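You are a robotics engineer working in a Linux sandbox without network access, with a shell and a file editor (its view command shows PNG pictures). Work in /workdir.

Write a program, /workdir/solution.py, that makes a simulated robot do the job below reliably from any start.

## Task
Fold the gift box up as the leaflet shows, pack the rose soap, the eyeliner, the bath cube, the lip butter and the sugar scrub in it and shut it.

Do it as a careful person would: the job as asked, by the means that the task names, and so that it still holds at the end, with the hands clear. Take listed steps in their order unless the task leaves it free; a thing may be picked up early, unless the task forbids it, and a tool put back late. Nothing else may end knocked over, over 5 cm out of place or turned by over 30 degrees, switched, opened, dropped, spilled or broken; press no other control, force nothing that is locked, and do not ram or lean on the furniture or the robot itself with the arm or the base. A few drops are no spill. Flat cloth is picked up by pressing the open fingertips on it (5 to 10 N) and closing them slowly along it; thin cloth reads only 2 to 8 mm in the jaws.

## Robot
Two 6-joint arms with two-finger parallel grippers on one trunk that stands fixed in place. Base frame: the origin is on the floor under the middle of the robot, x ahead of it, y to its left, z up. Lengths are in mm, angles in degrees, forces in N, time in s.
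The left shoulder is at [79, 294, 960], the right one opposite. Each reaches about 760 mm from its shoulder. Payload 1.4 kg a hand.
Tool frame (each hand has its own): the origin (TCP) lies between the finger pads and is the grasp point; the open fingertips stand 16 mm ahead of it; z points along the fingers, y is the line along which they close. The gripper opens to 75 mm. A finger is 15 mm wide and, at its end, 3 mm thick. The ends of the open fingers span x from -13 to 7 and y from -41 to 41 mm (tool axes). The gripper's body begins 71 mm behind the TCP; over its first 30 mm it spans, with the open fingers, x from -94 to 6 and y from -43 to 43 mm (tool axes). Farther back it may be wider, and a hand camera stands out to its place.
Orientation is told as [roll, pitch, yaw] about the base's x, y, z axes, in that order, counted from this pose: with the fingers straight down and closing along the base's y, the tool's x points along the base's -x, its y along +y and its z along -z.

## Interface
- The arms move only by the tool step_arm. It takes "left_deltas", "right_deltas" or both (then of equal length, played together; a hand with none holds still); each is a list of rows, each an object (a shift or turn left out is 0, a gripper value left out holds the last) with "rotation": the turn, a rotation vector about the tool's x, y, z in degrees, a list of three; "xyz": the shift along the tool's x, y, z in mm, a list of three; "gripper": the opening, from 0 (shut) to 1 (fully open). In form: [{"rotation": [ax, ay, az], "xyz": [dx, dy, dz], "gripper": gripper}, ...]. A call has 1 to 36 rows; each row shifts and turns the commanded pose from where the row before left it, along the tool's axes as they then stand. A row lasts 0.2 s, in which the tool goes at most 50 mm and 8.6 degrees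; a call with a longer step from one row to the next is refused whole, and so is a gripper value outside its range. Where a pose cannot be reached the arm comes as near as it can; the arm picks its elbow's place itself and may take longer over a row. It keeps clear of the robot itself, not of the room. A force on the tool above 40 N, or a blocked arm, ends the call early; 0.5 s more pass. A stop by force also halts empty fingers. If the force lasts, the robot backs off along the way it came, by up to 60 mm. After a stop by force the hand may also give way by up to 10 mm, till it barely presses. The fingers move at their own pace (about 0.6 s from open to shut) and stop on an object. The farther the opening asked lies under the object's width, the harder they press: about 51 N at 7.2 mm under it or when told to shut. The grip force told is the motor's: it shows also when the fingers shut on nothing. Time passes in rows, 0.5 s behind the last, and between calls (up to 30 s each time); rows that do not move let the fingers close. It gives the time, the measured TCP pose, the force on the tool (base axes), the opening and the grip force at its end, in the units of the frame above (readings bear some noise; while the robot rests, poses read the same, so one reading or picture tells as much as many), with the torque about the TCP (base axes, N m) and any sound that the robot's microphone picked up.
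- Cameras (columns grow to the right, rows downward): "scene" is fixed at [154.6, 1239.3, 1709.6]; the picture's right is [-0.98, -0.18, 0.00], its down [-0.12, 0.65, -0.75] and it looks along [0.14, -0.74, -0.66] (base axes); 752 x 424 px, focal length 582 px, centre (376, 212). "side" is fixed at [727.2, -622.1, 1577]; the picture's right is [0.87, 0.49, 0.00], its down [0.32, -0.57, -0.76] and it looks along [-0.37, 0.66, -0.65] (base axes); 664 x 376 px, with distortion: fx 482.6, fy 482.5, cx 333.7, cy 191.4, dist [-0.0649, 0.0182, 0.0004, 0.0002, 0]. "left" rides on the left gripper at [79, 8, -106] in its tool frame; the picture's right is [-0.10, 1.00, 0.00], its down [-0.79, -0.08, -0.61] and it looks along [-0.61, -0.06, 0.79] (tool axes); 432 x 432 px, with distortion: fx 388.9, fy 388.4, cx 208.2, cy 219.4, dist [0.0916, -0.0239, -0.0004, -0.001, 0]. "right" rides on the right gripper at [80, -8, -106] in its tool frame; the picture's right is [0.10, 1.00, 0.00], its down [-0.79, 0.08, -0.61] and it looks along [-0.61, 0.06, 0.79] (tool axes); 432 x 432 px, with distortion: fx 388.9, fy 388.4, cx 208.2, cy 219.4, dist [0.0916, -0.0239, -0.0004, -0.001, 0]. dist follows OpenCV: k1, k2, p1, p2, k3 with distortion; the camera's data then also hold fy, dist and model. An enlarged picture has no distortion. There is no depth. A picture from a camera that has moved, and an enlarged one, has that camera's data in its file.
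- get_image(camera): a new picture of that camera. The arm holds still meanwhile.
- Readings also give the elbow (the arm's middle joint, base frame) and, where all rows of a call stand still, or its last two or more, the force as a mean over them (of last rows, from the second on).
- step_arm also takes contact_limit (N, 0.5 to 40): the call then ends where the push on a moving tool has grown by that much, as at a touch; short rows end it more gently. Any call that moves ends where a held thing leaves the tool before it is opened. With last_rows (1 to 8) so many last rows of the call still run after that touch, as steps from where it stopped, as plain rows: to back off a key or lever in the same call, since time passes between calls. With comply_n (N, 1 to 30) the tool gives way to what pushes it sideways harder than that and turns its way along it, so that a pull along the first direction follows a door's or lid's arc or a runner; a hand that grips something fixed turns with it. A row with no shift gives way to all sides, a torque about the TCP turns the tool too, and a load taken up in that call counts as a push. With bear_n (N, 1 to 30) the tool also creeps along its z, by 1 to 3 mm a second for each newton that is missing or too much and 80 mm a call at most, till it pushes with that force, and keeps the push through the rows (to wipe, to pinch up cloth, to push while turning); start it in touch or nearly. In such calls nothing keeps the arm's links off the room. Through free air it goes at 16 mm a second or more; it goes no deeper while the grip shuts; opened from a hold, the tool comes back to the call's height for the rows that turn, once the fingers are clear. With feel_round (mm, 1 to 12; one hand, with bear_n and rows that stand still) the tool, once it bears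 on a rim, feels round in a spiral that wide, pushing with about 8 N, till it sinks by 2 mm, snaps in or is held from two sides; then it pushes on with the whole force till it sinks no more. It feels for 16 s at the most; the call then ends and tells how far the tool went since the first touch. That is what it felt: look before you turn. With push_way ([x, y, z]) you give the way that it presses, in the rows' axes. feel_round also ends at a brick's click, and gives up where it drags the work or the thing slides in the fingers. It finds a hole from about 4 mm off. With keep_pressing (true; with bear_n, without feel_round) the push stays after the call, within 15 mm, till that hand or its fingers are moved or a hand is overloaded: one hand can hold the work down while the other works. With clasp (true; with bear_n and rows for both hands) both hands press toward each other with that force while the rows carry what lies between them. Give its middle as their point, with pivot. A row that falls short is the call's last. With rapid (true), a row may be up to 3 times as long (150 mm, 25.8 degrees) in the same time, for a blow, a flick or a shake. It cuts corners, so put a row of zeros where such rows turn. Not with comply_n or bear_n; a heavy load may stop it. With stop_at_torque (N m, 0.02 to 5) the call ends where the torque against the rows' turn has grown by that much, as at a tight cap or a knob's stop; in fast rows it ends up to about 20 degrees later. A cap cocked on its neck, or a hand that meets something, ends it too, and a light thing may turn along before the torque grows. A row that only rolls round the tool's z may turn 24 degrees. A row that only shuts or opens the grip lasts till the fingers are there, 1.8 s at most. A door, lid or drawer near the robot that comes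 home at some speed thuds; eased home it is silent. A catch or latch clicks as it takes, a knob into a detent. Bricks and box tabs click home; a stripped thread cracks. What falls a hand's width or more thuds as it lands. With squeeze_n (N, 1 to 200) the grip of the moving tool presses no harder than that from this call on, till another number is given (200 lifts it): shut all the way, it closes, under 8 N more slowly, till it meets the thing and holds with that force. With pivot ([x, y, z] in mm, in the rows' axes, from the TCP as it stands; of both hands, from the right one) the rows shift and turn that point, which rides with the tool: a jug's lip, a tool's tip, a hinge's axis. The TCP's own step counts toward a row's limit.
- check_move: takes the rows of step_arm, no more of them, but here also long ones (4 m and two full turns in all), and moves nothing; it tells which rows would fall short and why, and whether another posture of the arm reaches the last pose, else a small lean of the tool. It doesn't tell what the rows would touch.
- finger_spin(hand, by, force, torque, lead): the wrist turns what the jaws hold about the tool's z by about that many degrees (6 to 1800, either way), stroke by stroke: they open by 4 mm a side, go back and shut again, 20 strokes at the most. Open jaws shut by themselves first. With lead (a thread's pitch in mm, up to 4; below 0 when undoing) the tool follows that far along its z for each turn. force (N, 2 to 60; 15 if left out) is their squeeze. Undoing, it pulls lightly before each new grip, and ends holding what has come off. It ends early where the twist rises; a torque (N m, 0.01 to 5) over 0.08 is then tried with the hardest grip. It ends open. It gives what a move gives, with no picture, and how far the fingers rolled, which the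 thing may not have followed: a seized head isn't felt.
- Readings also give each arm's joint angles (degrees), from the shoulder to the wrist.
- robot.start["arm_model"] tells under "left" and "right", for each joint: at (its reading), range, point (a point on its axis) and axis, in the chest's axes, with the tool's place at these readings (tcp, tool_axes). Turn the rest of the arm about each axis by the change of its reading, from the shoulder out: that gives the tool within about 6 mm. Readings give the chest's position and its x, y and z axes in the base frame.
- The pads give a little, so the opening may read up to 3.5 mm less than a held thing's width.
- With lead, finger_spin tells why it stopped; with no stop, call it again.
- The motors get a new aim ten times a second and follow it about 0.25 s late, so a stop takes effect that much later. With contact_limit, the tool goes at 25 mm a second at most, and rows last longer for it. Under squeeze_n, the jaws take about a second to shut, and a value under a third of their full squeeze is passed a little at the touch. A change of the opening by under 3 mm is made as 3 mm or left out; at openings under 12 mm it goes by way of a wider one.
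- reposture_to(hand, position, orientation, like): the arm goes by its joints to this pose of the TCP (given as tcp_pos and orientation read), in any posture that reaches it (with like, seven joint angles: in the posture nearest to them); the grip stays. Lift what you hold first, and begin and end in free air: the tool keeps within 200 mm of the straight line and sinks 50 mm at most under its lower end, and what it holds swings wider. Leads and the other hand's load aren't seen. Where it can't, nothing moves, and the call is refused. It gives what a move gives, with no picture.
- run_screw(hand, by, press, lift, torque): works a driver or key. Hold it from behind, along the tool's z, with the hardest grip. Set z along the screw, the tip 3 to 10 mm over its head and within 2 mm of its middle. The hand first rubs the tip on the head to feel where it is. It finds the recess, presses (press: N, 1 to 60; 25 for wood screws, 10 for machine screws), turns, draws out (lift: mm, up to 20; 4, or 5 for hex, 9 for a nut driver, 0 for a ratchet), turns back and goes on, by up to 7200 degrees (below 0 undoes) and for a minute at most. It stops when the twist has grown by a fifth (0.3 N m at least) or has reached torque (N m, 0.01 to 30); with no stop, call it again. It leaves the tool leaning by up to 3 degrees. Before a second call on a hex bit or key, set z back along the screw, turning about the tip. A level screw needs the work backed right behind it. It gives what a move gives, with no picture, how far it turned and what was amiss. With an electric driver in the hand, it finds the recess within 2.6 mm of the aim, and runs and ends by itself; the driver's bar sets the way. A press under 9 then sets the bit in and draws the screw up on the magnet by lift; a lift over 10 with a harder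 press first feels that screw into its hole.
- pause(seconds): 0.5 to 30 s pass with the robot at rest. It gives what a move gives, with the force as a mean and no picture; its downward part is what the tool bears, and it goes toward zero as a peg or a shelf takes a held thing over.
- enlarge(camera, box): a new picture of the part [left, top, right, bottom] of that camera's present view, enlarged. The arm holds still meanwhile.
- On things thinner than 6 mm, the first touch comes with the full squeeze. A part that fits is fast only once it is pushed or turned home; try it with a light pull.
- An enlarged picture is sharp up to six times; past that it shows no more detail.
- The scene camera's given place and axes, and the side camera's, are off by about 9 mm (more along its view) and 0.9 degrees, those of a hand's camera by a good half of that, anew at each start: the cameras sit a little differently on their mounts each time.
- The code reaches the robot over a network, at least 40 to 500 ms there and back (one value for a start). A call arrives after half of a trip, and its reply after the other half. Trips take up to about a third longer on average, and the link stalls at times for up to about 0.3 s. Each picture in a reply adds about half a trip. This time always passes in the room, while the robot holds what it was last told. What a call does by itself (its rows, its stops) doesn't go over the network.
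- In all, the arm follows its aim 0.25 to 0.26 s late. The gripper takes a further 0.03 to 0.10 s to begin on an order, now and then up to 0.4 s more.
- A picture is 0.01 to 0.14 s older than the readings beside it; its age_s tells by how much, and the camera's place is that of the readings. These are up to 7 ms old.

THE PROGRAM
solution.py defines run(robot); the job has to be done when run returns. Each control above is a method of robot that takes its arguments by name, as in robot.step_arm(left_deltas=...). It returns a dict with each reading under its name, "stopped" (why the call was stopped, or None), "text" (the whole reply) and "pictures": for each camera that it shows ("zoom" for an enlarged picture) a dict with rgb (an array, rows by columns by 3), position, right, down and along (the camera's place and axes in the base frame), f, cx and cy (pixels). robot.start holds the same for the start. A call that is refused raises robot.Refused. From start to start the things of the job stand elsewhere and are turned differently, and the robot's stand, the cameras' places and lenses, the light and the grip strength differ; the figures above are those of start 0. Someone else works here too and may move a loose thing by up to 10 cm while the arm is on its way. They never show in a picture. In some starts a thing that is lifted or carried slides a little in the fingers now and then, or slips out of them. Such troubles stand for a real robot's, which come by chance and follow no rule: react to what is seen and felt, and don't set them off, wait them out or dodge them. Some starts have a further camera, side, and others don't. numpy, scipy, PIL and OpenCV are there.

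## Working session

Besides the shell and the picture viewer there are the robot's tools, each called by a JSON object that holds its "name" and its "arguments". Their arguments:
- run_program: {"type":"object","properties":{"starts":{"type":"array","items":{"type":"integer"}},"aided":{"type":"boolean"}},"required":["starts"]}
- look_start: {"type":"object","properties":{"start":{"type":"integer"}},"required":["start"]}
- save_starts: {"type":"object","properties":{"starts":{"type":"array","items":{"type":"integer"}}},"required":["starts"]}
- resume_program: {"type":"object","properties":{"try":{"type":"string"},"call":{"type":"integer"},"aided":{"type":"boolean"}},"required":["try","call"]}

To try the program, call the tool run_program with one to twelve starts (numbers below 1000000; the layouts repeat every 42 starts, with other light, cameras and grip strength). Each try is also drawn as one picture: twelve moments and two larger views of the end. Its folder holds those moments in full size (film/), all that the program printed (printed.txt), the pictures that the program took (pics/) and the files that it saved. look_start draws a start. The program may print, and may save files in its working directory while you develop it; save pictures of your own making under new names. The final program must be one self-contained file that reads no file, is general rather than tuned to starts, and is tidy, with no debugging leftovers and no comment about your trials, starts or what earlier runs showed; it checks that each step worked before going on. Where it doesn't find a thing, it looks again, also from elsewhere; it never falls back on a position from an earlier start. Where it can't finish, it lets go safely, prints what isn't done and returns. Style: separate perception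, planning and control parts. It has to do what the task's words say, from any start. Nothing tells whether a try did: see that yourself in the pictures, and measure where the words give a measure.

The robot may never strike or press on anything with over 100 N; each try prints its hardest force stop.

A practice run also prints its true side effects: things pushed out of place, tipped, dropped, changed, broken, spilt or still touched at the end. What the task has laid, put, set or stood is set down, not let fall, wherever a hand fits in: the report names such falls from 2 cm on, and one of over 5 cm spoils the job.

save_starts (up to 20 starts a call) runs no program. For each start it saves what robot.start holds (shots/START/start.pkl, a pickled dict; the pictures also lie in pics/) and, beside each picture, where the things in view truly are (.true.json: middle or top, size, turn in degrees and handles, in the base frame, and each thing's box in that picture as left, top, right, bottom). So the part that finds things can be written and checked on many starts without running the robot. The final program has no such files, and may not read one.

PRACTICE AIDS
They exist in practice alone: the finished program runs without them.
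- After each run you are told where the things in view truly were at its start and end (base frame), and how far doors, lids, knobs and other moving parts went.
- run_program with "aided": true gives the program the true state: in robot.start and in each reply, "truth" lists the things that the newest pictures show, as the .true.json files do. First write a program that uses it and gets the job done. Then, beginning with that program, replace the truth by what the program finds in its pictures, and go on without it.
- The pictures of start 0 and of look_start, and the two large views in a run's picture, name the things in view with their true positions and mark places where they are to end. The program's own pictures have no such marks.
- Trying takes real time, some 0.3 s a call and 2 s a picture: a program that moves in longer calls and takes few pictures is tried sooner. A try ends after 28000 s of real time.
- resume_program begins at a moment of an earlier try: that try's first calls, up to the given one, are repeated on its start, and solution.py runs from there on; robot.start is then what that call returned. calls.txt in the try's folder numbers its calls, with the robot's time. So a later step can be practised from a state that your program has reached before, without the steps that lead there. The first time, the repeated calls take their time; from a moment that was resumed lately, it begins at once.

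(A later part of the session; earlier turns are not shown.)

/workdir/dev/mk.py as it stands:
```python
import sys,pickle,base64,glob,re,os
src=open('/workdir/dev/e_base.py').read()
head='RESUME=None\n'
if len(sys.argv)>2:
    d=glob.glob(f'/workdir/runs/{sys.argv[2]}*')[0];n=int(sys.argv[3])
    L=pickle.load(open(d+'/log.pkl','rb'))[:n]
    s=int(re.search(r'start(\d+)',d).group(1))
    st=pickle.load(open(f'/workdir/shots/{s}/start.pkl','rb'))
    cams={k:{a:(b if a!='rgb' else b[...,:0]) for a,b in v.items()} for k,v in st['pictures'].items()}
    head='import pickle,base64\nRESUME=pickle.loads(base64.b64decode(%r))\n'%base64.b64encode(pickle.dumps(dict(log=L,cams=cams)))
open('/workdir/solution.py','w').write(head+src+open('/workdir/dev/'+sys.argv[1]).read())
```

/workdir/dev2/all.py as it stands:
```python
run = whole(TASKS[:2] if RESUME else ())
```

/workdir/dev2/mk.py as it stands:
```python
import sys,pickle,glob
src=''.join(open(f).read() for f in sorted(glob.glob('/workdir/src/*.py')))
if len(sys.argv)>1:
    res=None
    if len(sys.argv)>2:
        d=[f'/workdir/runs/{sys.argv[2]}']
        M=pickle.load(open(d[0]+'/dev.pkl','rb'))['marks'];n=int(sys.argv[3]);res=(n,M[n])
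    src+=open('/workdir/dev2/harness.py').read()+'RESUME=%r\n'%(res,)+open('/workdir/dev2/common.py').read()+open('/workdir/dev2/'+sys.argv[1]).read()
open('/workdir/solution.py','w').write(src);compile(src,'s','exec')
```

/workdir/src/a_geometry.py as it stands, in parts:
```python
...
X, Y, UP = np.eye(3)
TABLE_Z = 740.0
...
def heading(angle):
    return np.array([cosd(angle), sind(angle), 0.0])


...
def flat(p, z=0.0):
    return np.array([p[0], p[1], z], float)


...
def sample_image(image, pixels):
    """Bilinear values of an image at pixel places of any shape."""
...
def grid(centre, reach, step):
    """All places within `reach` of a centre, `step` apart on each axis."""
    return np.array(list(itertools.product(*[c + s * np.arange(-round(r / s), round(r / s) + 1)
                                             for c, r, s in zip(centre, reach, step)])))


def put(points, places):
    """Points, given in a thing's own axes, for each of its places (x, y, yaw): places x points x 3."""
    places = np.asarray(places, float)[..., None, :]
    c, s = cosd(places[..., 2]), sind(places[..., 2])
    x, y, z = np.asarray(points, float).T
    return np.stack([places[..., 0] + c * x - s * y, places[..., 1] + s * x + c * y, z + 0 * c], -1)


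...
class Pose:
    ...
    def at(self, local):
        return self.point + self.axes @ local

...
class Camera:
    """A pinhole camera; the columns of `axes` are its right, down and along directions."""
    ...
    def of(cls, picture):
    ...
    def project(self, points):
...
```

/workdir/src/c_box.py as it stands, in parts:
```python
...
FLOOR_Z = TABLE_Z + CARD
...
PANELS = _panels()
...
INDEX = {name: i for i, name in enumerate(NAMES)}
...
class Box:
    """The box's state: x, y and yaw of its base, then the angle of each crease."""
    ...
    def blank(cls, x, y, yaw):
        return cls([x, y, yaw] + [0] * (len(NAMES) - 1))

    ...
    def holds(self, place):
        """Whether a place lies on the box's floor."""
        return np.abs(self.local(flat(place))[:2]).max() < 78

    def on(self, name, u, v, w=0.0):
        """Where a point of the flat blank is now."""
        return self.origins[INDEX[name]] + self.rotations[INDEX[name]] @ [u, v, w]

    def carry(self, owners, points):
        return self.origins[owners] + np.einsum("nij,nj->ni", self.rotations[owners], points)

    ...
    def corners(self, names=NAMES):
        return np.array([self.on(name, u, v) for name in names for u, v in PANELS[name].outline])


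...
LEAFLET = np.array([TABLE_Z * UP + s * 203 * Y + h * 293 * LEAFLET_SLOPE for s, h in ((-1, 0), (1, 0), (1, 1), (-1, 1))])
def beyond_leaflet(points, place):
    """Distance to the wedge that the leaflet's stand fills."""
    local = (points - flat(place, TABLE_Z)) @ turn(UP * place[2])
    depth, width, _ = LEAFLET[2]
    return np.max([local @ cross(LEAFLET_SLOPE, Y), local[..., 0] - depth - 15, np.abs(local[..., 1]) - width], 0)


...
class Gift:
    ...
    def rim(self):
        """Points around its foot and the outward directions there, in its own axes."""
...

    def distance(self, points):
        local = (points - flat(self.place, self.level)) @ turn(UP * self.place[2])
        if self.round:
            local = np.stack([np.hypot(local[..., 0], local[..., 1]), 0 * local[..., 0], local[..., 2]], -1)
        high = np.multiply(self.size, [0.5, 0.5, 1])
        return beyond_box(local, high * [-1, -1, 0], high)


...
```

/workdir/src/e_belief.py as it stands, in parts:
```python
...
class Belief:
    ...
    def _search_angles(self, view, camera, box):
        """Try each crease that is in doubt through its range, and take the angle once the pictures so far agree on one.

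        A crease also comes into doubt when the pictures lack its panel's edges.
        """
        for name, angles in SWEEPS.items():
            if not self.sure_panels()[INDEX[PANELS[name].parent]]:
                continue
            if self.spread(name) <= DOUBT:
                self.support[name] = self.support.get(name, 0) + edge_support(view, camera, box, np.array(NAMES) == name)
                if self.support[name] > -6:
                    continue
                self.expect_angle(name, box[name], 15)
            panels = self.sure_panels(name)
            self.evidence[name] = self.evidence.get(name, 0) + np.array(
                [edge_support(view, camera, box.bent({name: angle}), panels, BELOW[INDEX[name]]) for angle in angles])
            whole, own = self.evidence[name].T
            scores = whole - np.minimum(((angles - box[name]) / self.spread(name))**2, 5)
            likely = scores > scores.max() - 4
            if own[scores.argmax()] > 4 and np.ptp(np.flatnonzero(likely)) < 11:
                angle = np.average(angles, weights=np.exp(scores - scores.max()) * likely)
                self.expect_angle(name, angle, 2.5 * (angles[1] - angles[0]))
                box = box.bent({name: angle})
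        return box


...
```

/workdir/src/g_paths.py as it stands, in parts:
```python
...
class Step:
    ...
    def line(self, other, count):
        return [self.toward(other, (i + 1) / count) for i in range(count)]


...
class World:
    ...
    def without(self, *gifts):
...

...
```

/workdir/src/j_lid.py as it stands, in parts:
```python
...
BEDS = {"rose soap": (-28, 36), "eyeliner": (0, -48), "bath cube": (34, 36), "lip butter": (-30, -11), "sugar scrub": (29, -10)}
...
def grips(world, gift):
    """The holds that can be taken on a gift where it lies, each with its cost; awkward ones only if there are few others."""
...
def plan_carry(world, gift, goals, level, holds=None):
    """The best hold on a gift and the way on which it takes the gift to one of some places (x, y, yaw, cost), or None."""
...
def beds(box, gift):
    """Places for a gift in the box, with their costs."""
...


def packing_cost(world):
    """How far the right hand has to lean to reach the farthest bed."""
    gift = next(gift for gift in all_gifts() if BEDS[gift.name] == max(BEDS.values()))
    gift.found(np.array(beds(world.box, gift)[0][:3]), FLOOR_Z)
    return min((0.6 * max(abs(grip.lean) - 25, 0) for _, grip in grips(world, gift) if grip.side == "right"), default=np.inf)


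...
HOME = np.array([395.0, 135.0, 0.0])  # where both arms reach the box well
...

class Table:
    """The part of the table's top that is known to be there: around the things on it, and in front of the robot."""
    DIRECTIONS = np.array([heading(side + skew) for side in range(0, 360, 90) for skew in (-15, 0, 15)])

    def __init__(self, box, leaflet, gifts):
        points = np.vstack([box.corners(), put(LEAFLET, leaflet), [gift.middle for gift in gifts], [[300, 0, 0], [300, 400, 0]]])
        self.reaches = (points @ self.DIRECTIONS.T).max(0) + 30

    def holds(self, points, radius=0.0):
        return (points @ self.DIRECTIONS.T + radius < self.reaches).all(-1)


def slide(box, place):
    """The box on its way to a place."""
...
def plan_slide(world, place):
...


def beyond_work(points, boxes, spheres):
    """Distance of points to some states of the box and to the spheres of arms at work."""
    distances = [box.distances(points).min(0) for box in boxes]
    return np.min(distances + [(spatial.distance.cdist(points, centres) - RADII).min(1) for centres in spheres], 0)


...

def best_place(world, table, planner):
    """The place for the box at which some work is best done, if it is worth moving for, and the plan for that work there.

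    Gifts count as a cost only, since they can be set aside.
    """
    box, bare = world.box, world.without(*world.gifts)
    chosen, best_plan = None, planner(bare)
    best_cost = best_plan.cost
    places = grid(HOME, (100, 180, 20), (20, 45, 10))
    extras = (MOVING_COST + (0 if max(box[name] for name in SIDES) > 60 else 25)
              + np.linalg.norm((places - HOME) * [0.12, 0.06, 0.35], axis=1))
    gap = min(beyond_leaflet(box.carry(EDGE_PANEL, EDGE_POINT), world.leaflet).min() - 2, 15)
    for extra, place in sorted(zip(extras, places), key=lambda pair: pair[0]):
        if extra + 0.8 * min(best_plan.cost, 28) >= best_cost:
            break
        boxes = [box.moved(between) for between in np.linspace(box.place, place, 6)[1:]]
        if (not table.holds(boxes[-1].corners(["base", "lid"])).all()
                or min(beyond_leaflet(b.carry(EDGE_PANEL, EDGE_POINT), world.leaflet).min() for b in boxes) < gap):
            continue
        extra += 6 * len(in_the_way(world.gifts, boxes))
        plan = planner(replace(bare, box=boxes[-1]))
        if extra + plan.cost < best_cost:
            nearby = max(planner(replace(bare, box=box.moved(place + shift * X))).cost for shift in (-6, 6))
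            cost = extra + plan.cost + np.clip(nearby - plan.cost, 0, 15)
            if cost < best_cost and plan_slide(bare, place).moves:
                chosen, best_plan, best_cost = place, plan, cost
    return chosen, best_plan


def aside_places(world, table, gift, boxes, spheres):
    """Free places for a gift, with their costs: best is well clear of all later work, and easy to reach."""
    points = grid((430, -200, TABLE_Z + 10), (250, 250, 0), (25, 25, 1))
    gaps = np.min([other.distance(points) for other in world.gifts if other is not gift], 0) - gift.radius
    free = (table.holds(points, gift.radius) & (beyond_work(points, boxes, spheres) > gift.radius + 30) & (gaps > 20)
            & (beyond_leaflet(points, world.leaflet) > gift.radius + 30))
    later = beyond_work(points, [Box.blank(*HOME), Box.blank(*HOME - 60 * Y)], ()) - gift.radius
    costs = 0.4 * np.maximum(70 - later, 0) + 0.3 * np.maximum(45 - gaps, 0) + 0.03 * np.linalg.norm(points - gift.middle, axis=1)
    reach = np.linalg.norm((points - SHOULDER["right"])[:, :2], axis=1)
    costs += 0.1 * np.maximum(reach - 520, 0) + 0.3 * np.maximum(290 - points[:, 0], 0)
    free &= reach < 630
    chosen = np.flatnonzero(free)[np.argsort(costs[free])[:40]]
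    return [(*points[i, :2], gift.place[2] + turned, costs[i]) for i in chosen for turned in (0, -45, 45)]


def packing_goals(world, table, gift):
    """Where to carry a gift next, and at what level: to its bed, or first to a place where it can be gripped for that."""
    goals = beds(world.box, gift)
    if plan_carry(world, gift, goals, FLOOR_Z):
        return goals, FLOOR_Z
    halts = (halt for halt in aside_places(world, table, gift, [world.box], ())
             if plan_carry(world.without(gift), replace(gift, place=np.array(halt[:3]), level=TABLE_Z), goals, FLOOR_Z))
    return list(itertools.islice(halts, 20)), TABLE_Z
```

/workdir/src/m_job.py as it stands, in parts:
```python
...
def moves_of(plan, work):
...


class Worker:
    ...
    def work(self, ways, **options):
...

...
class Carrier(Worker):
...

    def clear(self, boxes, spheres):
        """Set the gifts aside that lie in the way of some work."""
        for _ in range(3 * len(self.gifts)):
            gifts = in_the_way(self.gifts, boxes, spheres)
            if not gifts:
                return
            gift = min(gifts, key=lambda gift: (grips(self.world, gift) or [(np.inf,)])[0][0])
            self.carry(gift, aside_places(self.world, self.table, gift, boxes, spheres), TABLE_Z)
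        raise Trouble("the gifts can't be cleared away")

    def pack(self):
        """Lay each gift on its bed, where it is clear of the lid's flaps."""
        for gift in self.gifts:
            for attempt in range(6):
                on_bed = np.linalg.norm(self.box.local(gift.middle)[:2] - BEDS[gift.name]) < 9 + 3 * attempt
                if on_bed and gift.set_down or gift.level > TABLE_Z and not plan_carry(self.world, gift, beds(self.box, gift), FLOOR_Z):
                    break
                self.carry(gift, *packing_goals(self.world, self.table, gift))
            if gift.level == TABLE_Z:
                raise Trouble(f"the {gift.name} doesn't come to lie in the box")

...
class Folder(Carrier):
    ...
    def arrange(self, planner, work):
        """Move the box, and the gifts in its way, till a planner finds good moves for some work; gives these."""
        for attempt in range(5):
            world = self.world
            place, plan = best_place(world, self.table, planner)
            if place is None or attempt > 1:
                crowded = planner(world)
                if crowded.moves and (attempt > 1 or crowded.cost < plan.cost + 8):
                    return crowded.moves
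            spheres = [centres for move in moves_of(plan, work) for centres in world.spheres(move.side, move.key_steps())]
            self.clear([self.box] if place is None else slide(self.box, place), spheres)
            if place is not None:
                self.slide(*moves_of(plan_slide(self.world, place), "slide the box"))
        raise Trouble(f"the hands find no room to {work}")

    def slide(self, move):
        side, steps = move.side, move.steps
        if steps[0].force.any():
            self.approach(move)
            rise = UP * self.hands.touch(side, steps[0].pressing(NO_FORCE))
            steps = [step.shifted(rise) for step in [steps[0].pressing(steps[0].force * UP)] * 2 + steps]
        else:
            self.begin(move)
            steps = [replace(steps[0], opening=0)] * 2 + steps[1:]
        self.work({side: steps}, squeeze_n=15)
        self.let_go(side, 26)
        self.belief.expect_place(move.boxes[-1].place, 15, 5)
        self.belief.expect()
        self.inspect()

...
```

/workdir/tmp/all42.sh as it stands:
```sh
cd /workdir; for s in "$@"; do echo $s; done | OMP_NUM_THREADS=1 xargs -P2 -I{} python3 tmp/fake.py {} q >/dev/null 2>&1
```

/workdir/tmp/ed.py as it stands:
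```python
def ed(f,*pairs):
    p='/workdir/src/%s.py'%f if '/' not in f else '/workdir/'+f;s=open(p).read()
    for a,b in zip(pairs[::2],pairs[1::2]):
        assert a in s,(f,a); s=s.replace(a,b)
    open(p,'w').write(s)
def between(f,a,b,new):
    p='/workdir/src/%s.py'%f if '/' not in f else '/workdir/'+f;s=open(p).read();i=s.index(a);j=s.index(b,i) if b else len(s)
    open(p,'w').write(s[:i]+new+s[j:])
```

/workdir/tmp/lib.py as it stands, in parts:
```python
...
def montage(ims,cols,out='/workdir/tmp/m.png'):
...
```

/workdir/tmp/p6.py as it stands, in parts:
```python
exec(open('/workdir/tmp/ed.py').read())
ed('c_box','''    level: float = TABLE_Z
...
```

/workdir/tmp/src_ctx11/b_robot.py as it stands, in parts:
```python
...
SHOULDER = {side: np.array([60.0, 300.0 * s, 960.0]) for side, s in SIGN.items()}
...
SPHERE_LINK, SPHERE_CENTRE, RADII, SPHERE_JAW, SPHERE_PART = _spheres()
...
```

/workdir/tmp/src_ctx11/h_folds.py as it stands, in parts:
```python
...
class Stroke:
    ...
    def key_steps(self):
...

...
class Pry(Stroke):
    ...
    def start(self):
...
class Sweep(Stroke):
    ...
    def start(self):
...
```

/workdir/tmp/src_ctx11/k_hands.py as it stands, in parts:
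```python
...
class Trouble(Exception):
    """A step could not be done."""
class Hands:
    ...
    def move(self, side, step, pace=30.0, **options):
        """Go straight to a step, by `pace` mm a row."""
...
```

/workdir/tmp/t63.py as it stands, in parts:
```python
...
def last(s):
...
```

View /workdir/tmp/m.png

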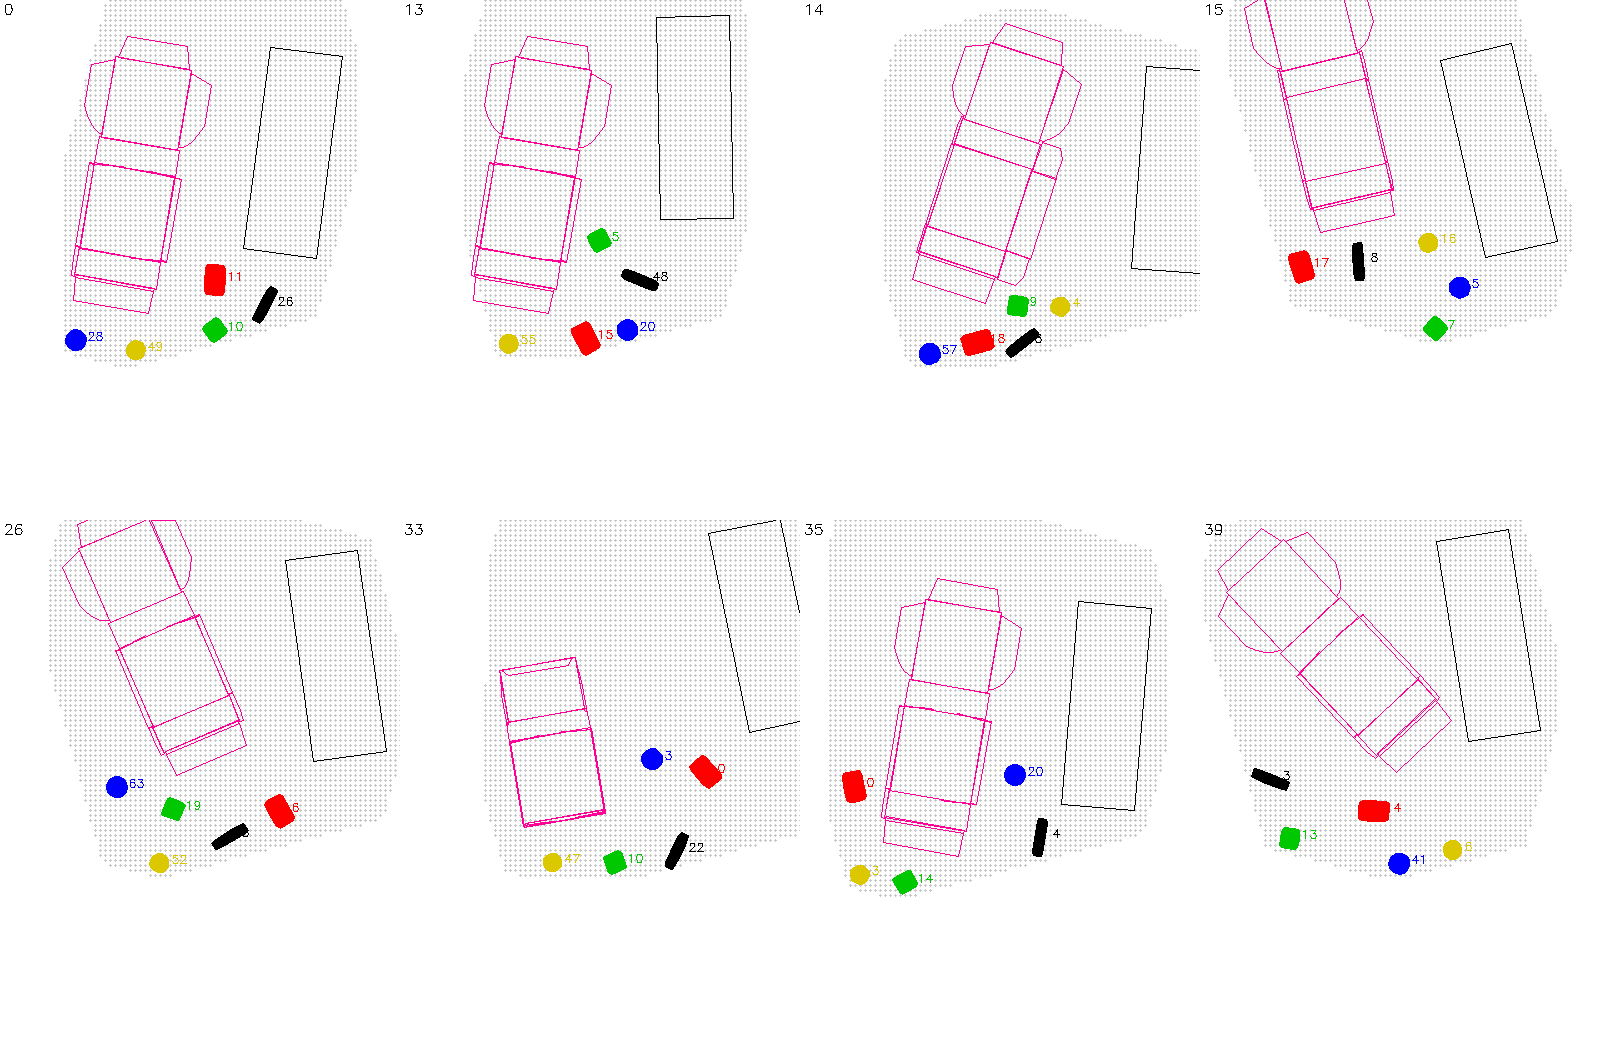

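```bash
cd /workdir && cat > tmp/t64.py <<'E'
__name__='x';exec(open('/workdir/tmp/t63.py').read())
ims=[]
for s in map(int,sys.argv[1:]):
    w,T=last(s);st=start(s);pic=st['pictures']['side'];cam=Camera.of(pic)
    xs,ys=np.meshgrid(100+2.*np.arange(400),300-2.*np.arange(380));pts=np.stack([xs,ys,740+0*xs],-1)
    im=sample_image(pic['rgb'],cam.project(pts)).copy();m=T.holds(pts).astype(np.uint8)
    cv2.drawContours(im,cv2.findContours(m,0,1)[0],-1,(0,255,0),1)
    for y in range(-400,300,100): cv2.line(im,(0,(300-y)//2),(12,(300-y)//2),(255,255,0))
    for x in range(200,900,100): cv2.line(im,((x-100)//2,368),((x-100)//2,380),(255,255,0))
    cv2.putText(im,str(s),(3,14),0,.5,(255,255,0));ims.append(im)
montage(ims,4)
E
python3 tmp/t64.py 0 13 14 15 26 33 35 39 12 1 18 21
```

```text
(no output)
```

View /workdir/tmp/m.png

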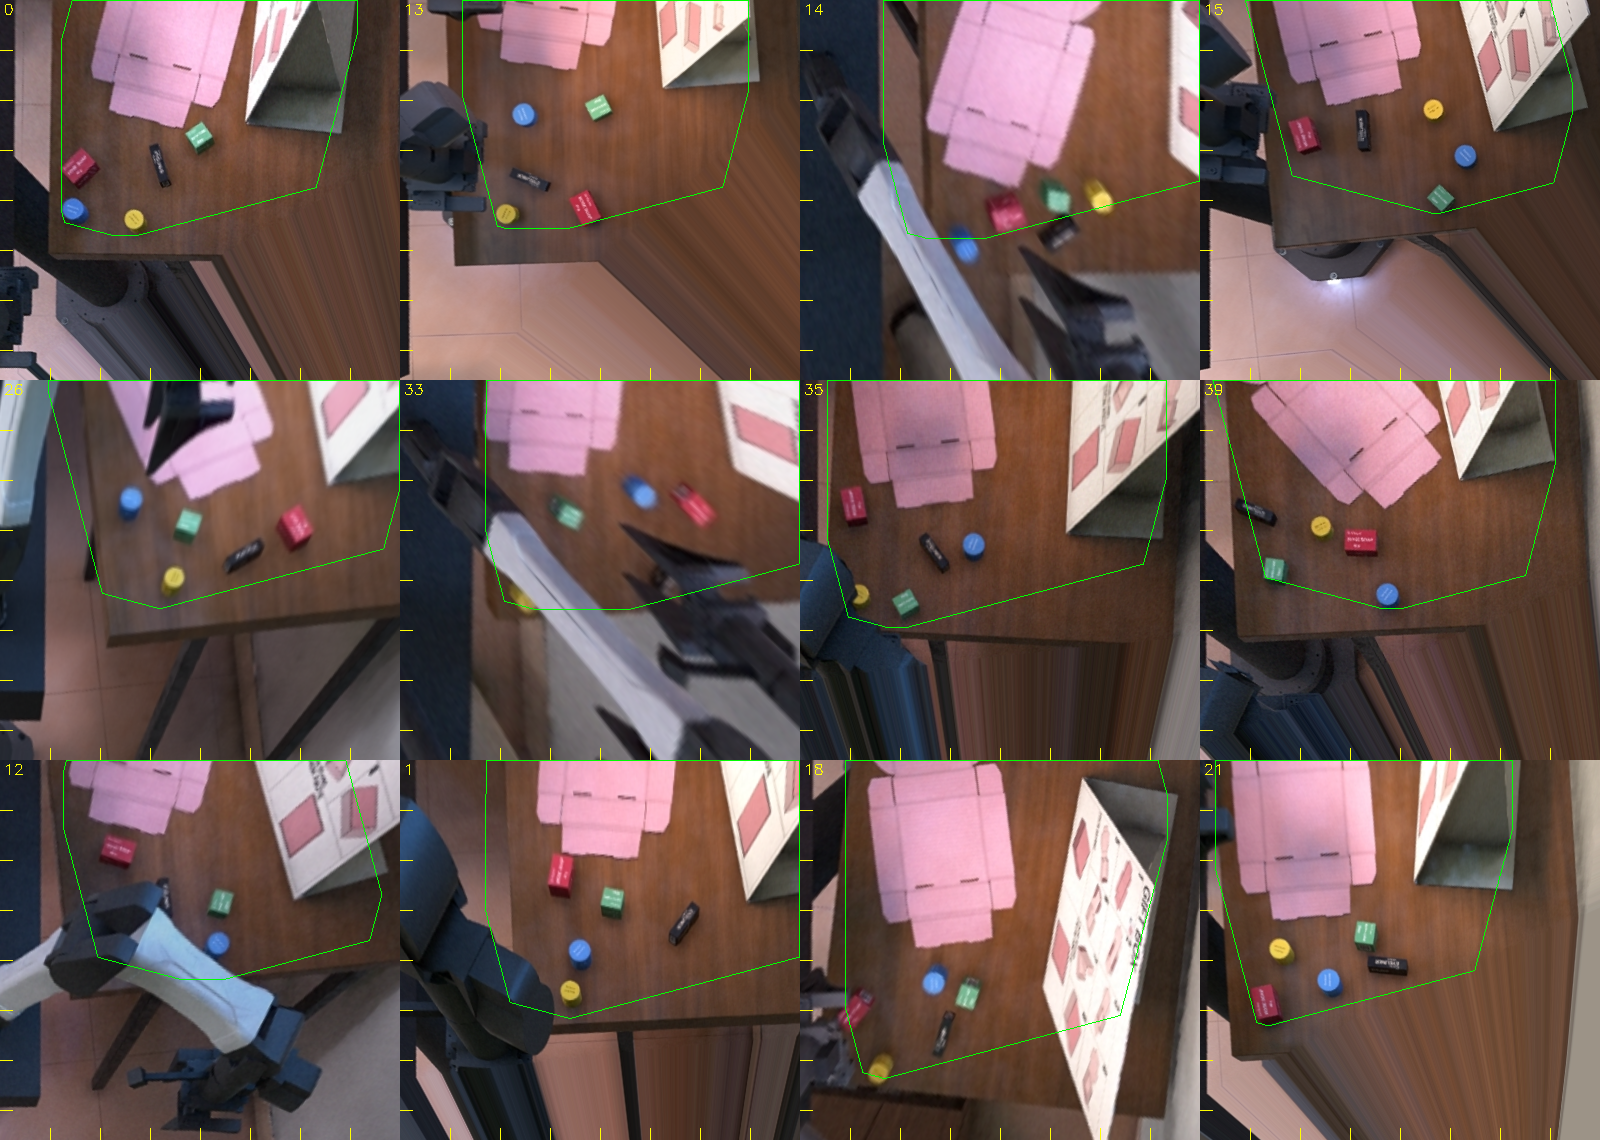

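```bash
cd /workdir && cat > tmp/p7.py <<'E'
exec(open('/workdir/tmp/ed.py').read())
between('j_lid','class Table:','def slide(','''class Table:
    """The part of the table's top that is known to be there: between the things on it, as it stands about square to the robot."""
    DIRECTIONS = np.array([heading(side + skew) for side in range(0, 360, 90) for skew in (-8, 0, 8)])

    def __init__(self, box, leaflet, gifts):
        points = np.vstack([box.corners(["base"]), box.at(0, 220), put(LEAFLET, leaflet), [gift.middle for gift in gifts]])
        self.reaches = (points @ self.DIRECTIONS.T).max(0)

    def beyond(self, points):
        return (points @ self.DIRECTIONS.T - self.reaches).max(-1)


''')
between('j_lid','def beyond_work(','def best_place(','''def beyond_work(points, boxes, spheres=()):
    """Distance of sets of points to some states of the box, as seen from above, and to the spheres of arms at work."""
    listed = points.reshape(-1, 3)
    distances = [box.distances(listed * [1, 1, 0] + UP * (TABLE_Z + height)).min(0) for box in boxes for height in (2, 20)]
    for centres in spheres:
        low = centres[:, 2] - RADII < TABLE_Z + 70
        distances.append((spatial.distance.cdist(listed, centres[low]) - RADII[low]).min(1, initial=np.inf))
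    return np.min(distances, 0).reshape(points.shape[:-1]).min(-1)


def in_the_way(gifts, boxes, spheres=()):
    return [gift for gift in gifts if gift.level == TABLE_Z and beyond_work(gift.top(gift.place), boxes, spheres) < 12]


''')
ed('j_lid','def best_place(world, table, planner):','def best_place(world, table, planner, fixed):',
'''    Gifts count as a cost only, since they can be set aside.
    """
    box, bare = world.box, world.without(*world.gifts)''','''    Gifts other than the `fixed` ones count as a cost only, since they can be set aside.
    """
    box, bare = world.box, replace(world, gifts=fixed)''',
'''        if (not table.holds(boxes[-1].corners(["base", "lid"])).all()
''','''        overhang = table.beyond(boxes[-1].corners(["base"])).max()
        if (overhang > 60 or in_the_way(fixed, boxes)
''','''        extra += 6 * len(in_the_way(world.gifts, boxes))
''','''        extra += 6 * len(in_the_way(world.gifts, boxes)) + max(overhang - 30, 0)
''')
between('j_lid','def aside_places(',None,'''def aside_places(world, table, gift, boxes, spheres):
    """Free places for a gift, with their costs: best is well clear of all later work, and easy to reach."""
    places = grid((440, -130, gift.place[2]), (240, 300, 0 if gift.round else gift.period / 3), (20, 20, gift.period / 3))
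    reach = np.linalg.norm((places - SHOULDER["right"])[:, :2], axis=1)
    known = (table.beyond(places) < 12) & (reach < 650)
    places, reach = places[known], reach[known]
    tops = gift.top(places)
    gaps = np.min([other.distance(tops).min(1) for other in world.without(gift).gifts], 0)
    room = np.minimum(beyond_work(tops, boxes[::-3] + boxes[:1], spheres), beyond_leaflet(tops, world.leaflet).min(1) - 10)
    later = beyond_work(tops, [Box.blank(*HOME), Box.blank(*HOME - 60 * Y)])
    shortfalls = np.maximum([70 - later, 45 - gaps, 35 - room, reach - 520, 290 - places[:, 0], table.beyond(places) + 10], 0)
    costs = [0.3, 0.4, 0.6, 0.1, 0.3, 0.3] @ shortfalls + 0.03 * np.linalg.norm(places - gift.place, axis=1)
    free = np.flatnonzero((room > 19) & (gaps > 15))
    return [(*places[i], costs[i]) for i in free[np.argsort(costs[free])[:120]]]


def next_aside(world, table, gifts, boxes, spheres):
    """One of some gifts that can be set aside, or else a neighbour that hems one in, and the places for it; or None."""
    neighbours = [other for other in world.without(*gifts).gifts for gift in gifts
                  if gift.distance(other.middle) < 110 and len(grips(world.without(other), gift)) > 2 * len(grips(world, gift))]
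    for gift in gifts + neighbours:
        places = [place for place in aside_places(world, table, gift, boxes, spheres) if np.linalg.norm(place[:2] - gift.place[:2]) > 15]
        if plan_carry(world, gift, places, TABLE_Z):
            return gift, places, TABLE_Z
    return None


def next_to_pack(world, table, gifts):
    """Which of some gifts to carry next, where, and at what level: to its bed, or to where it can be gripped for that."""
    for gift in gifts:
        if plan_carry(world, gift, beds(world.box, gift), FLOOR_Z):
            return gift, beds(world.box, gift), FLOOR_Z
    for gift in gifts:
        halts = (halt for halt in aside_places(world, table, gift, [world.box], ()) if plan_carry(
            world.without(gift), replace(gift, place=np.array(halt[:3]), level=TABLE_Z), beds(world.box, gift), FLOOR_Z))
        if grips(world, gift) and plan_carry(world, gift, halts := list(itertools.islice(halts, 20)), TABLE_Z):
            return gift, halts, TABLE_Z
    return None
''')
ed('c_box','''    def distance(self, points):
        local = (points - flat(self.place, self.level))''','''    def top(self, places):
        """Points around its top and in the middle, when it lies on the table at each of some places."""
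        return put(np.r_[self.rim()[0], [[0, 0, 0]]] + UP * (TABLE_Z + self.size[2]), places)

    def distance(self, points):
        local = (points - flat(self.place, self.level))''')
between('m_job','    def clear(self','\n\n# =====','''    def clear(self, boxes, spheres):
        """Set the gifts aside that lie in the way of some work; gives those that have to stay."""
        for _ in range(2 * len(self.gifts)):
            errand = next_aside(self.world, self.table, in_the_way(self.gifts, boxes, spheres), boxes, spheres)
            if not errand:
                break
            self.carry(*errand)
        return in_the_way(self.gifts, boxes, spheres)

    def pack(self):
        """Lay each gift on its bed, where it is clear of the lid's flaps."""
        carries = dict.fromkeys(self.gifts, 0)
        while errand := next_to_pack(self.world, self.table, [gift for gift, count in carries.items()
                                                              if count < 6 and not bedded(self.box, gift, 9 + 3 * count)]):
            carries[errand[0]] += 1
            self.carry(*errand)
        for gift in self.gifts:
            if gift.level == TABLE_Z:
                raise Trouble(f"the {gift.name} can't be laid in the box")
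''')
ed('j_lid','def packing_cost(','''def bedded(box, gift, tolerance):
    return gift.set_down and np.linalg.norm(box.local(gift.middle)[:2] - BEDS[gift.name]) < tolerance


def packing_cost(''')
between('m_job','        for attempt in range(5):\n            world = self.world','    def slide(self','''        fixed = []
        for attempt in range(6):
            world = self.world
            place, plan = best_place(world, self.table, planner, fixed)
            if place is None or attempt > 1 + len(fixed):
                crowded = planner(world)
                if crowded.moves and (attempt > 1 or crowded.cost < plan.cost + 8):
                    return crowded.moves
            spheres = [centres for move in moves_of(plan, work) for centres in world.spheres(move.side, move.key_steps())]
            staying = self.clear([self.box] if place is None else slide(self.box, place), spheres)
            if set(staying) - set(fixed):
                fixed = [gift for gift in self.gifts if gift in fixed + staying]
            elif place is not None:
                self.slide(*moves_of(plan_slide(self.world, place), "slide the box"))
        raise Trouble(f"the hands find no room to {work}")

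''')
E
python3 tmp/p7.py && python3 dev2/mk.py all.py && cd tmp && (time OMP_NUM_THREADS=1 timeout 550 python3 -m cProfile -o prof0 fake.py 0 q & time OMP_NUM_THREADS=1 timeout 550 python3 fake.py 14 q; wait) 2>&1 | grep real; cd ..; python3 tmp/sum42.py 0 14; python3 -c "
import pstats;p=pstats.Stats('tmp/prof0');p.strip_dirs().sort_stats('cumtime').print_stats(45)" | cut -c1-130 | tail -50
```

```text
real	4m51.895s
real	8m2.048s
0 | cc P355,135,-10 c P395,180,10 | | | P375,90,10 | cccc L | | t853
14 P435,225,0 | L c P415,90,-10 | P435,180,0 | | P435,0,20 | ccccc | | t857
   List reduced from 2657 to 45 due to restriction <45>

   ncalls  tottime  percall  cumtime  percall filename:lineno(function)
    407/1    0.006    0.000  481.928  481.928 {built-in method builtins.exec}
        1    0.000    0.000  481.928  481.928 fake.py:1(<module>)
        1    0.000    0.000  481.518  481.518 solution.py:2893(run)
        1    0.000    0.000  481.449  481.449 solution.py:2952(body)
        1    0.000    0.000  481.449  481.449 solution.py:2778(run)
     72/9    0.003    0.000  481.444   53.494 solution.py:2908(g)
       32    0.002    0.000  475.160   14.849 solution.py:2581(arrange)
       35    0.051    0.001  465.348   13.296 solution.py:2062(best_place)
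        1    0.000    0.000  329.972  329.972 solution.py:2656(fold_ears)
        4    0.000    0.000  329.735   82.434 solution.py:2668(push_ear)
      599    0.278    0.000  323.625    0.540 solution.py:2669(<lambda>)
      599    1.914    0.003  323.347    0.540 solution.py:1640(plan_ear)
      829    0.367    0.000  282.907    0.341 solution.py:1589(plan_pair)
     2652    0.355    0.000  260.606    0.098 solution.py:1570(feasible)
   378083    3.903    0.000  241.414    0.001 solution.py:1257(room)
   300385    0.642    0.000  238.455    0.001 solution.py:1560(room)
        1    0.000    0.000  141.515  141.515 solution.py:2729(raise_back)
      178    0.129    0.001  138.834    0.780 solution.py:1855(plan_lift)
   186424   11.490    0.000  117.638    0.001 solution.py:1235(clearance)
     1198   20.724    0.017  109.311    0.091 solution.py:1615(ear_pushes)
       80    0.464    0.006   61.414    0.768 solution.py:1841(plan_shut)
  1177411   37.999    0.000   57.845    0.000 solution.py:234(link_frames)
   562827    1.312    0.000   56.621    0.000 solution.py:360(give)
  1115753    5.268    0.000   53.951    0.000 solution.py:356(posture)
 10597100    8.974    0.000   52.818    0.000 solution.py:45(turn)
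       78    0.342    0.004   49.791    0.638 solution.py:1851(plan_back)
  1118501   25.197    0.000   47.259    0.000 solution.py:273(solve_joints)
 10669369   42.302    0.000   42.302    0.000 {Rodrigues}
  6703952   37.805    0.000   37.805    0.000 {method 'reduce' of 'numpy.ufunc' objects}
13660297/12196825    2.199    0.000   37.323    0.000 {built-in method builtins.max}
   367387    1.545    0.000   35.832    0.000 solution.py:261(joint_torques)
   224292    4.731    0.000   34.698    0.000 solution.py:516(distances)
   442350   10.814    0.000   34.458    0.000 solution.py:318(arm_spheres)
  9280235    6.523    0.000   30.944    0.000 fromnumeric.py:2241(clip)
   201149    9.973    0.000   29.943    0.000 solution.py:451(__init__)
  3055512   11.901    0.000   29.926    0.000 solution.py:1200(fingertip_at)
   187502    3.938    0.000   29.140    0.000 solution.py:529(corners)
   193298    0.442    0.000   29.123    0.000 solution.py:483(bent)
       39    0.001    0.000   26.097    0.669 solution.py:2085(<genexpr>)
 14106240   24.978    0.000   24.978    0.000 solution.py:500(on)
   224691    5.565    0.000   24.785    0.000 solution.py:511(beyond_outline)
  9283119    3.978    0.000   24.446    0.000 fromnumeric.py:51(_wrapfunc)
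   686279    0.193    0.000   23.436    0.000 {built-in method builtins.min}
   249879    0.361    0.000   22.883    0.000 solution.py:1598(<genexpr>)
   812036    0.364    0.000   22.752    0.000 {method 'max' of 'numpy.ndarray' objects}
```

```bash
cd /workdir && cat > tmp/p8.py <<'E'
exec(open('/workdir/tmp/ed.py').read())
ed('j_lid','''    best_cost = best_plan.cost
''','''    best_cost, hoped = best_plan.cost, 28.0
''','''min(best_plan.cost, 28) >=''','''min(best_plan.cost, hoped) >=''','''        plan = planner(replace(bare, box=boxes[-1]))
''','''        plan, hoped = planner(replace(bare, box=boxes[-1])), hoped + 0.7
''')
ed('c_box','''        return np.array([self.on(name, u, v) for name in names for u, v in PANELS[name].outline])''',
'''        return np.vstack([self.origins[INDEX[name]] + PANELS[name].outline @ self.rotations[INDEX[name], :, :2].T for name in names])''')
E
python3 tmp/p8.py && python3 dev2/mk.py all.py && time timeout 560 bash tmp/all42.sh 35 33 13 26; python3 tmp/sum42.py 35 33 13 26; cat tmp/t11.py
```

```text
35 | P395,180,0 cc P375,90,-10 P415,135,0 | | | P375,90,10 | c L ccccc | | t874
33 | c P435,90,-10 | c | | P435,0,20 | ccc L !se soap can't be laid in the box
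13 | c P375,180,-10 | L P395,225,0 | | P375,90,10 | cc L L L | | t823
26 | ccc L L P415,90,-10 | P395,135,0 | |
exec(open('/workdir/tmp/lib.py').read())
import time
exec('def truth_box'+open('/workdir/tmp/e_fit0.py').read().split('def truth_box')[1])
def mkview(name,pic,st): return View(name,pic,{h:np.delete(np.array(st[h+'_joint angles']),2) for h in SIGN},{h:st[h+'_width'] for h in SIGN})
def draw(B,v,rgb):
    cam=B.camera(v);e,p,n,g=Edges.of(B.box,cam.position).seen(v,cam);im=(rgb*(.7+.3*v.free[...,None])).astype(np.uint8)
    for x,c in zip(p,e.cut): cv2.circle(im,tuple(np.round(x).astype(int)),1,(0,255,0) if c else (0,0,255),-1)
    return im
if __name__=='__main__':
  for s in range(46):
    st=start(s);g=truth(s)['gift box'];B=Belief();t=time.time();v=mkview('scene',st['pictures']['scene'],st)
    sc=B.find_blank(v);p0=B.box.place;sh=B.update(v);p1=B.box.place;lf=find_leaflet(v,B.camera(v))
    v=mkview('left',st['pictures']['left'],st);sh2=B.update(v)
    T=[*g['centre'][:2],g['yaw']];print(s,'%.2f'%sc,p1-T,'%.2f'%sh,'left %.2f'%sh2,B.box.place-T,B.mean[BLOCKS['left']][6:9],'leaf',lf[0],'%.2f'%lf[1],'%.1f'%(time.time()-t))
real	9m20.006s
user	0m0.005s
sys	0m0.000s
```

```bash
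cd /workdir && pkill -f fake.py; (OMP_NUM_THREADS=1 python3 tmp/t11.py > tmp/t11.out &) ; grep -h "PLAN\|SLIDE\|CARRY" tmp/log26.txt tmp/log35.txt tmp/log33.txt tmp/log13.txt | grep -v "PLAN [0-9]* [0-3]s" | cut -c1-150; python3 tmp/t63.py 33 35 13 26; sleep 100; cat tmp/t11.out | awk '{print $0}' | sort -k2 -n | head -12
```

```text
CARRY 132 eyeliner right 270 15 [ 559  -73 -149] [ 560 -110 -149]
CARRY 146 bath cube right 90 30 [446 -18 -21] [580 -30   9]
CARRY 160 lip butter right 270 42 [ 418 -126 -115] [ 640  -90 -115]
CARRY 174 sugar scrub left 60 30 [333  25 -23] [600  50 -23]
CARRY 188 sugar scrub left 90 30 [600  50 -23] [600  30 -23]
SLIDE [447.9 256.4  23.2] [415.  90. -10.] ('left side',) l at [-85  34  23] z [ 0.2 -0.  -1. ] x [-0.  1. -0.] c1
PLAN 204 94s l at [  0 124   3] z [ 0.  0. -1.] x [-1.  -0.2  0. ] c0 | r at [ 113 -116    9] z [-0.2  0.2 -1. ] x [-0.3  0.9  0.3] c5
SLIDE [415.  90. -10.] [395. 135.   0.] ('left side',) l at [-84  35  23] z [ 0.1 -0.  -1. ] x [-0.  1. -0.] c1
PLAN 255 27s l at [-51  48   4] z [-0.3  0.  -1. ] x [-1.   0.   0.3] c9 | r at [ -43 -205   11] z [ 0.5  0.6 -0.6] x [-0.9  0.4 -0.4] c9
SLIDE [337.8 238.6   7.5] [395. 180.   0.] ('right side',) l at [84 34 23] z [-0.1 -0.  -1. ] x [-0.  1. -0.] c1
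PLAN 105 9s r at [ -45 -120    3] z [ 0.  0. -1.] x [-0.9  0.5  0. ] c0 | l at [-107  117   11] z [ 0.3 -0.2 -0.9] x [ 0.3 -0.9  0.3] c4
CARRY 136 eyeliner right 270 0 [361 -62 -53] [ 560 -130  -53]
CARRY 150 sugar scrub right 330 0 [439 -51  69] [ 480 -150   69]
SLIDE [395. 180.   0.] [375.  90. -10.] ('right side',) l at [85  0 23] z [-0.2  0.  -1. ] x [ 0. -1.  0.] c1
PLAN 166 168s l at [  0 124   3] z [ 0.  0. -1.] x [-1.  -0.2  0. ] c0 | r at [ 115 -123    8] z [-0.1 -0.  -1. ] x [-0.6  0.8  0.1] c5
SLIDE [375.  90. -10.] [415. 135.   0.] ('left side',) l at [-85  34  23] z [ 0.2 -0.  -1. ] x [-0.  1. -0.] c1
PLAN 185 33s l at [  0 125   3] z [ 0.  0. -1.] x [-1.  0.  0.] c0 | r at [-114 -119    9] z [ 0.1  0.1 -1. ] x [ 0.9 -0.5  0. ] c13
SLIDE [415. 135.   0.] [375.  90.  10.] ('right side',) l at [82 35 23] z [-0.  0. -1.] x [0. 1. 0.] c1
PLAN 357 112s r at [  0 -44   3] z [ 0.  0. -1.] x [-1.   0.2  0. ] c0 | l at [  0 312  19] z [ 0.  -0.5 -0.9] x [-1. -0. -0.] c0
CARRY 388 eyeliner right 270 0 [ 560 -130  -53] [ 383   42 -170]
CARRY 403 bath cube left 180 15 [ 306 -164 -150] [402 131 -80]
CARRY 418 sugar scrub right 120 15 [ 480 -150   69] [405  85  70]
CARRY 432 rose soap right 90 45 [204  26 101] [ 600 -110   41]
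CARRY 446 rose soap right 90 30 [ 600 -110   41] [341 120  10]
CARRY 460 lip butter right 60 -30 [ 215 -149  -33] [ 280 -150  -33]
CARRY 474 lip butter right 210 0 [ 280 -150  -33] [347  73 -20]
CARRY 132 bath cube right 90 0 [456  41 156] [ 540 -130  126]
SLIDE [441.5 310.6  -3.7] [435.  90. -10.] ('left side',) l at [-85  34  23] z [ 0.2 -0.  -1. ] x [ 0.  1. -0.] c1
PLAN 148 70s l at [  0 124   3] z [ 0.  0. -1.] x [-1.  -0.2  0. ] c0 | r at [ 117 -115    8] z [-0.1  0.2 -1. ] x [-0.3  0.9  0.2] c11
CARRY 198 lip butter right 240 30 [ 374 -129  -77] [580 -50 -77]
SLIDE [435.  90. -10.] [435.   0.  20.] ('left side',) l at [-82  35  23] z [ 0.  0. -1.] x [-0.  1.  0.] c1
PLAN 349 137s r at [  0 -45   3] z [ 0.  0. -1.] x [-1.  -0.2  0. ] c0 | l at [ 35 312  19] z [ 0.3 -0.5 -0.8] x [-1.  -0.1 -0.2] c10
CARRY 380 eyeliner right 270 36 [ 653 -102 -115] [ 451  -45 -160]
CARRY 394 bath cube right 270 0 [ 540 -130  126] [454  45 110]
CARRY 408 lip butter right 150 30 [580 -50 -77] [410 -20  50]
CARRY 423 sugar scrub left 60 30 [604  81  50] [465   0 -10]
CARRY 104 sugar scrub right 120 0 [352  66 112] [500 -10 112]
SLIDE [403.4 366.5  -9. ] [375. 180. -10.] ('left side',) l at [-84   0  23] z [ 0.1  0.  -1. ] x [ 0. -1. -0.] c1
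PLAN 120 79s r at [   0 -120    3] z [ 0.  0. -1.] x [-1.  -0.2  0. ] c0 | l at [-115  110    9] z [ 0.3  0.  -1. ] x [ 0. -1. -0.] c7
CARRY 198 bath cube left 270 15 [ 498   79 -153] [ 540   70 -183]
SLIDE [375. 180. -10.] [395. 225.   0.] ('right side',) l at [84 35 23] z [-0.1  0.  -1. ] x [-0.  1.  0.] c1
PLAN 214 106s l at [ 0 48  3] z [ 0.  0. -1.] x [-1.  0.  0.] c11 | r at [ -43 -205   11] z [ 0.5  0.6 -0.6] x [-0.9  0.4 -0.4] c7
SLIDE [395. 225.   0.] [375.  90.  10.] ('right side',) l at [82 35 23] z [-0.  0. -1.] x [0. 1. 0.] c1
PLAN 353 102s r at [  0 -44   3] z [ 0.  0. -1.] x [-1.   0.2  0. ] c0 | l at [  0 312  19] z [ 0.  -0.5 -0.9] x [-1.  0. -0.] c0
CARRY 384 rose soap right 90 15 [ 471 -116  -63] [341 120  10]
CARRY 398 eyeliner right 270 0 [361 -59 158] [383  42 190]
CARRY 413 bath cube left 270 15 [ 540   70 -183] [ 402  131 -170]
CARRY 427 lip butter left 60 0 [ 317 -127 -117] [347  73 -50]
CARRY 441 sugar scrub left 270 15 [500 -10 112] [405  85 100]
11 0.35 [-16.4   7.8  -0.2] 0.89 left 0.97 [-7.4  8.9  0.3] [-0.2 -0.1 -1.8] leaf [478.  53. -17.] 0.65 0.6
20 0.35 [ -6.3 -20.1  -0.3] 0.90 left 0.95 [-9.5 -8.7 -0.2] [ 0.1 -0.1  0.7] leaf [677.  121.   22.5] 0.54 0.7
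24 0.41 [-12.7   7.4   1. ] 0.99 left 1.00 [-1.9  7.7  1.6] [-0.5 -0.2 -1.5] leaf [627.  206.    2.5] 0.70 0.6
2 0.44 [ -4.3 -11.6   0.4] 0.91 left 0.87 [-2.9 -5.2  0.2] [-0.2 -0.3  0.2] leaf [716.  191.   19.5] 0.73 0.6
21 0.45 [-4.6 -3.1 -0. ] 0.93 left 1.00 [-2.4 -3.5  0.1] [0.1 0.2 0.3] leaf [527. 256.  -5.] 0.67 1.2
43 0.45 [ 0.8 12.1  1.2] 0.89 left 1.00 [-1.1  6.1  1. ] [-0.3 -0.3 -0.6] leaf [761. 233.  10.] 0.78 0.7
10 0.47 [-6.6 11.5 -0.4] 0.93 left 1.00 [0.3 9.6 0. ] [-0.1 -0.  -3. ] leaf [653.  333.   -8.5] 0.72 0.7
23 0.48 [-28.6  -2.2   0.9] 0.94 left 1.00 [-23.7  -0.5   0.7] [0.4 0.4 3.7] leaf [719.  67.  13.] 0.60 0.7
18 0.49 [-1.5 -8.6 -0.1] 0.94 left 1.00 [-0.4 -6.1 -0.1] [ 0.2  0.1 -1.7] leaf [633.  48. -15.] 0.66 0.6
34 0.49 [-13.3  17.6  -0.1] 0.91 left 1.00 [-6.5  8.   0. ] [-0.2  0.1 -0.8] leaf [647. 331.   0.] 0.70 0.6
41 0.50 [-24.9   3.2  -1.3] 0.94 left 1.00 [-12.8  -3.1  -1.1] [-0.2  0.1  1.5] leaf [669.  151.  -10.5] 0.84 0.6
35 0.51 [-13.2  -3.4   0.5] 0.86 left 1.00 [-8.4 -3.1  0.6] [-0.2 -0.1  0.8] leaf [633.  195.   -4.5] 0.71 0.6Traceback (most recent call last):
  File "/workdir/tmp/t63.py", line 18, in <module>
    montage([plot(*last(s),str(s)) for s in map(int,sys.argv[1:])],4)
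             ~~~~^^^^^^^^^^^^^^^^^
  File "/workdir/tmp/t63.py", line 11, in plot
    for p in pts[T.holds(pts)]: cv2.circle(im,P(p),1,(200,200,200),-1)
                 ^^^^^^^
AttributeError: 'Table' object has no attribute 'holds'
```

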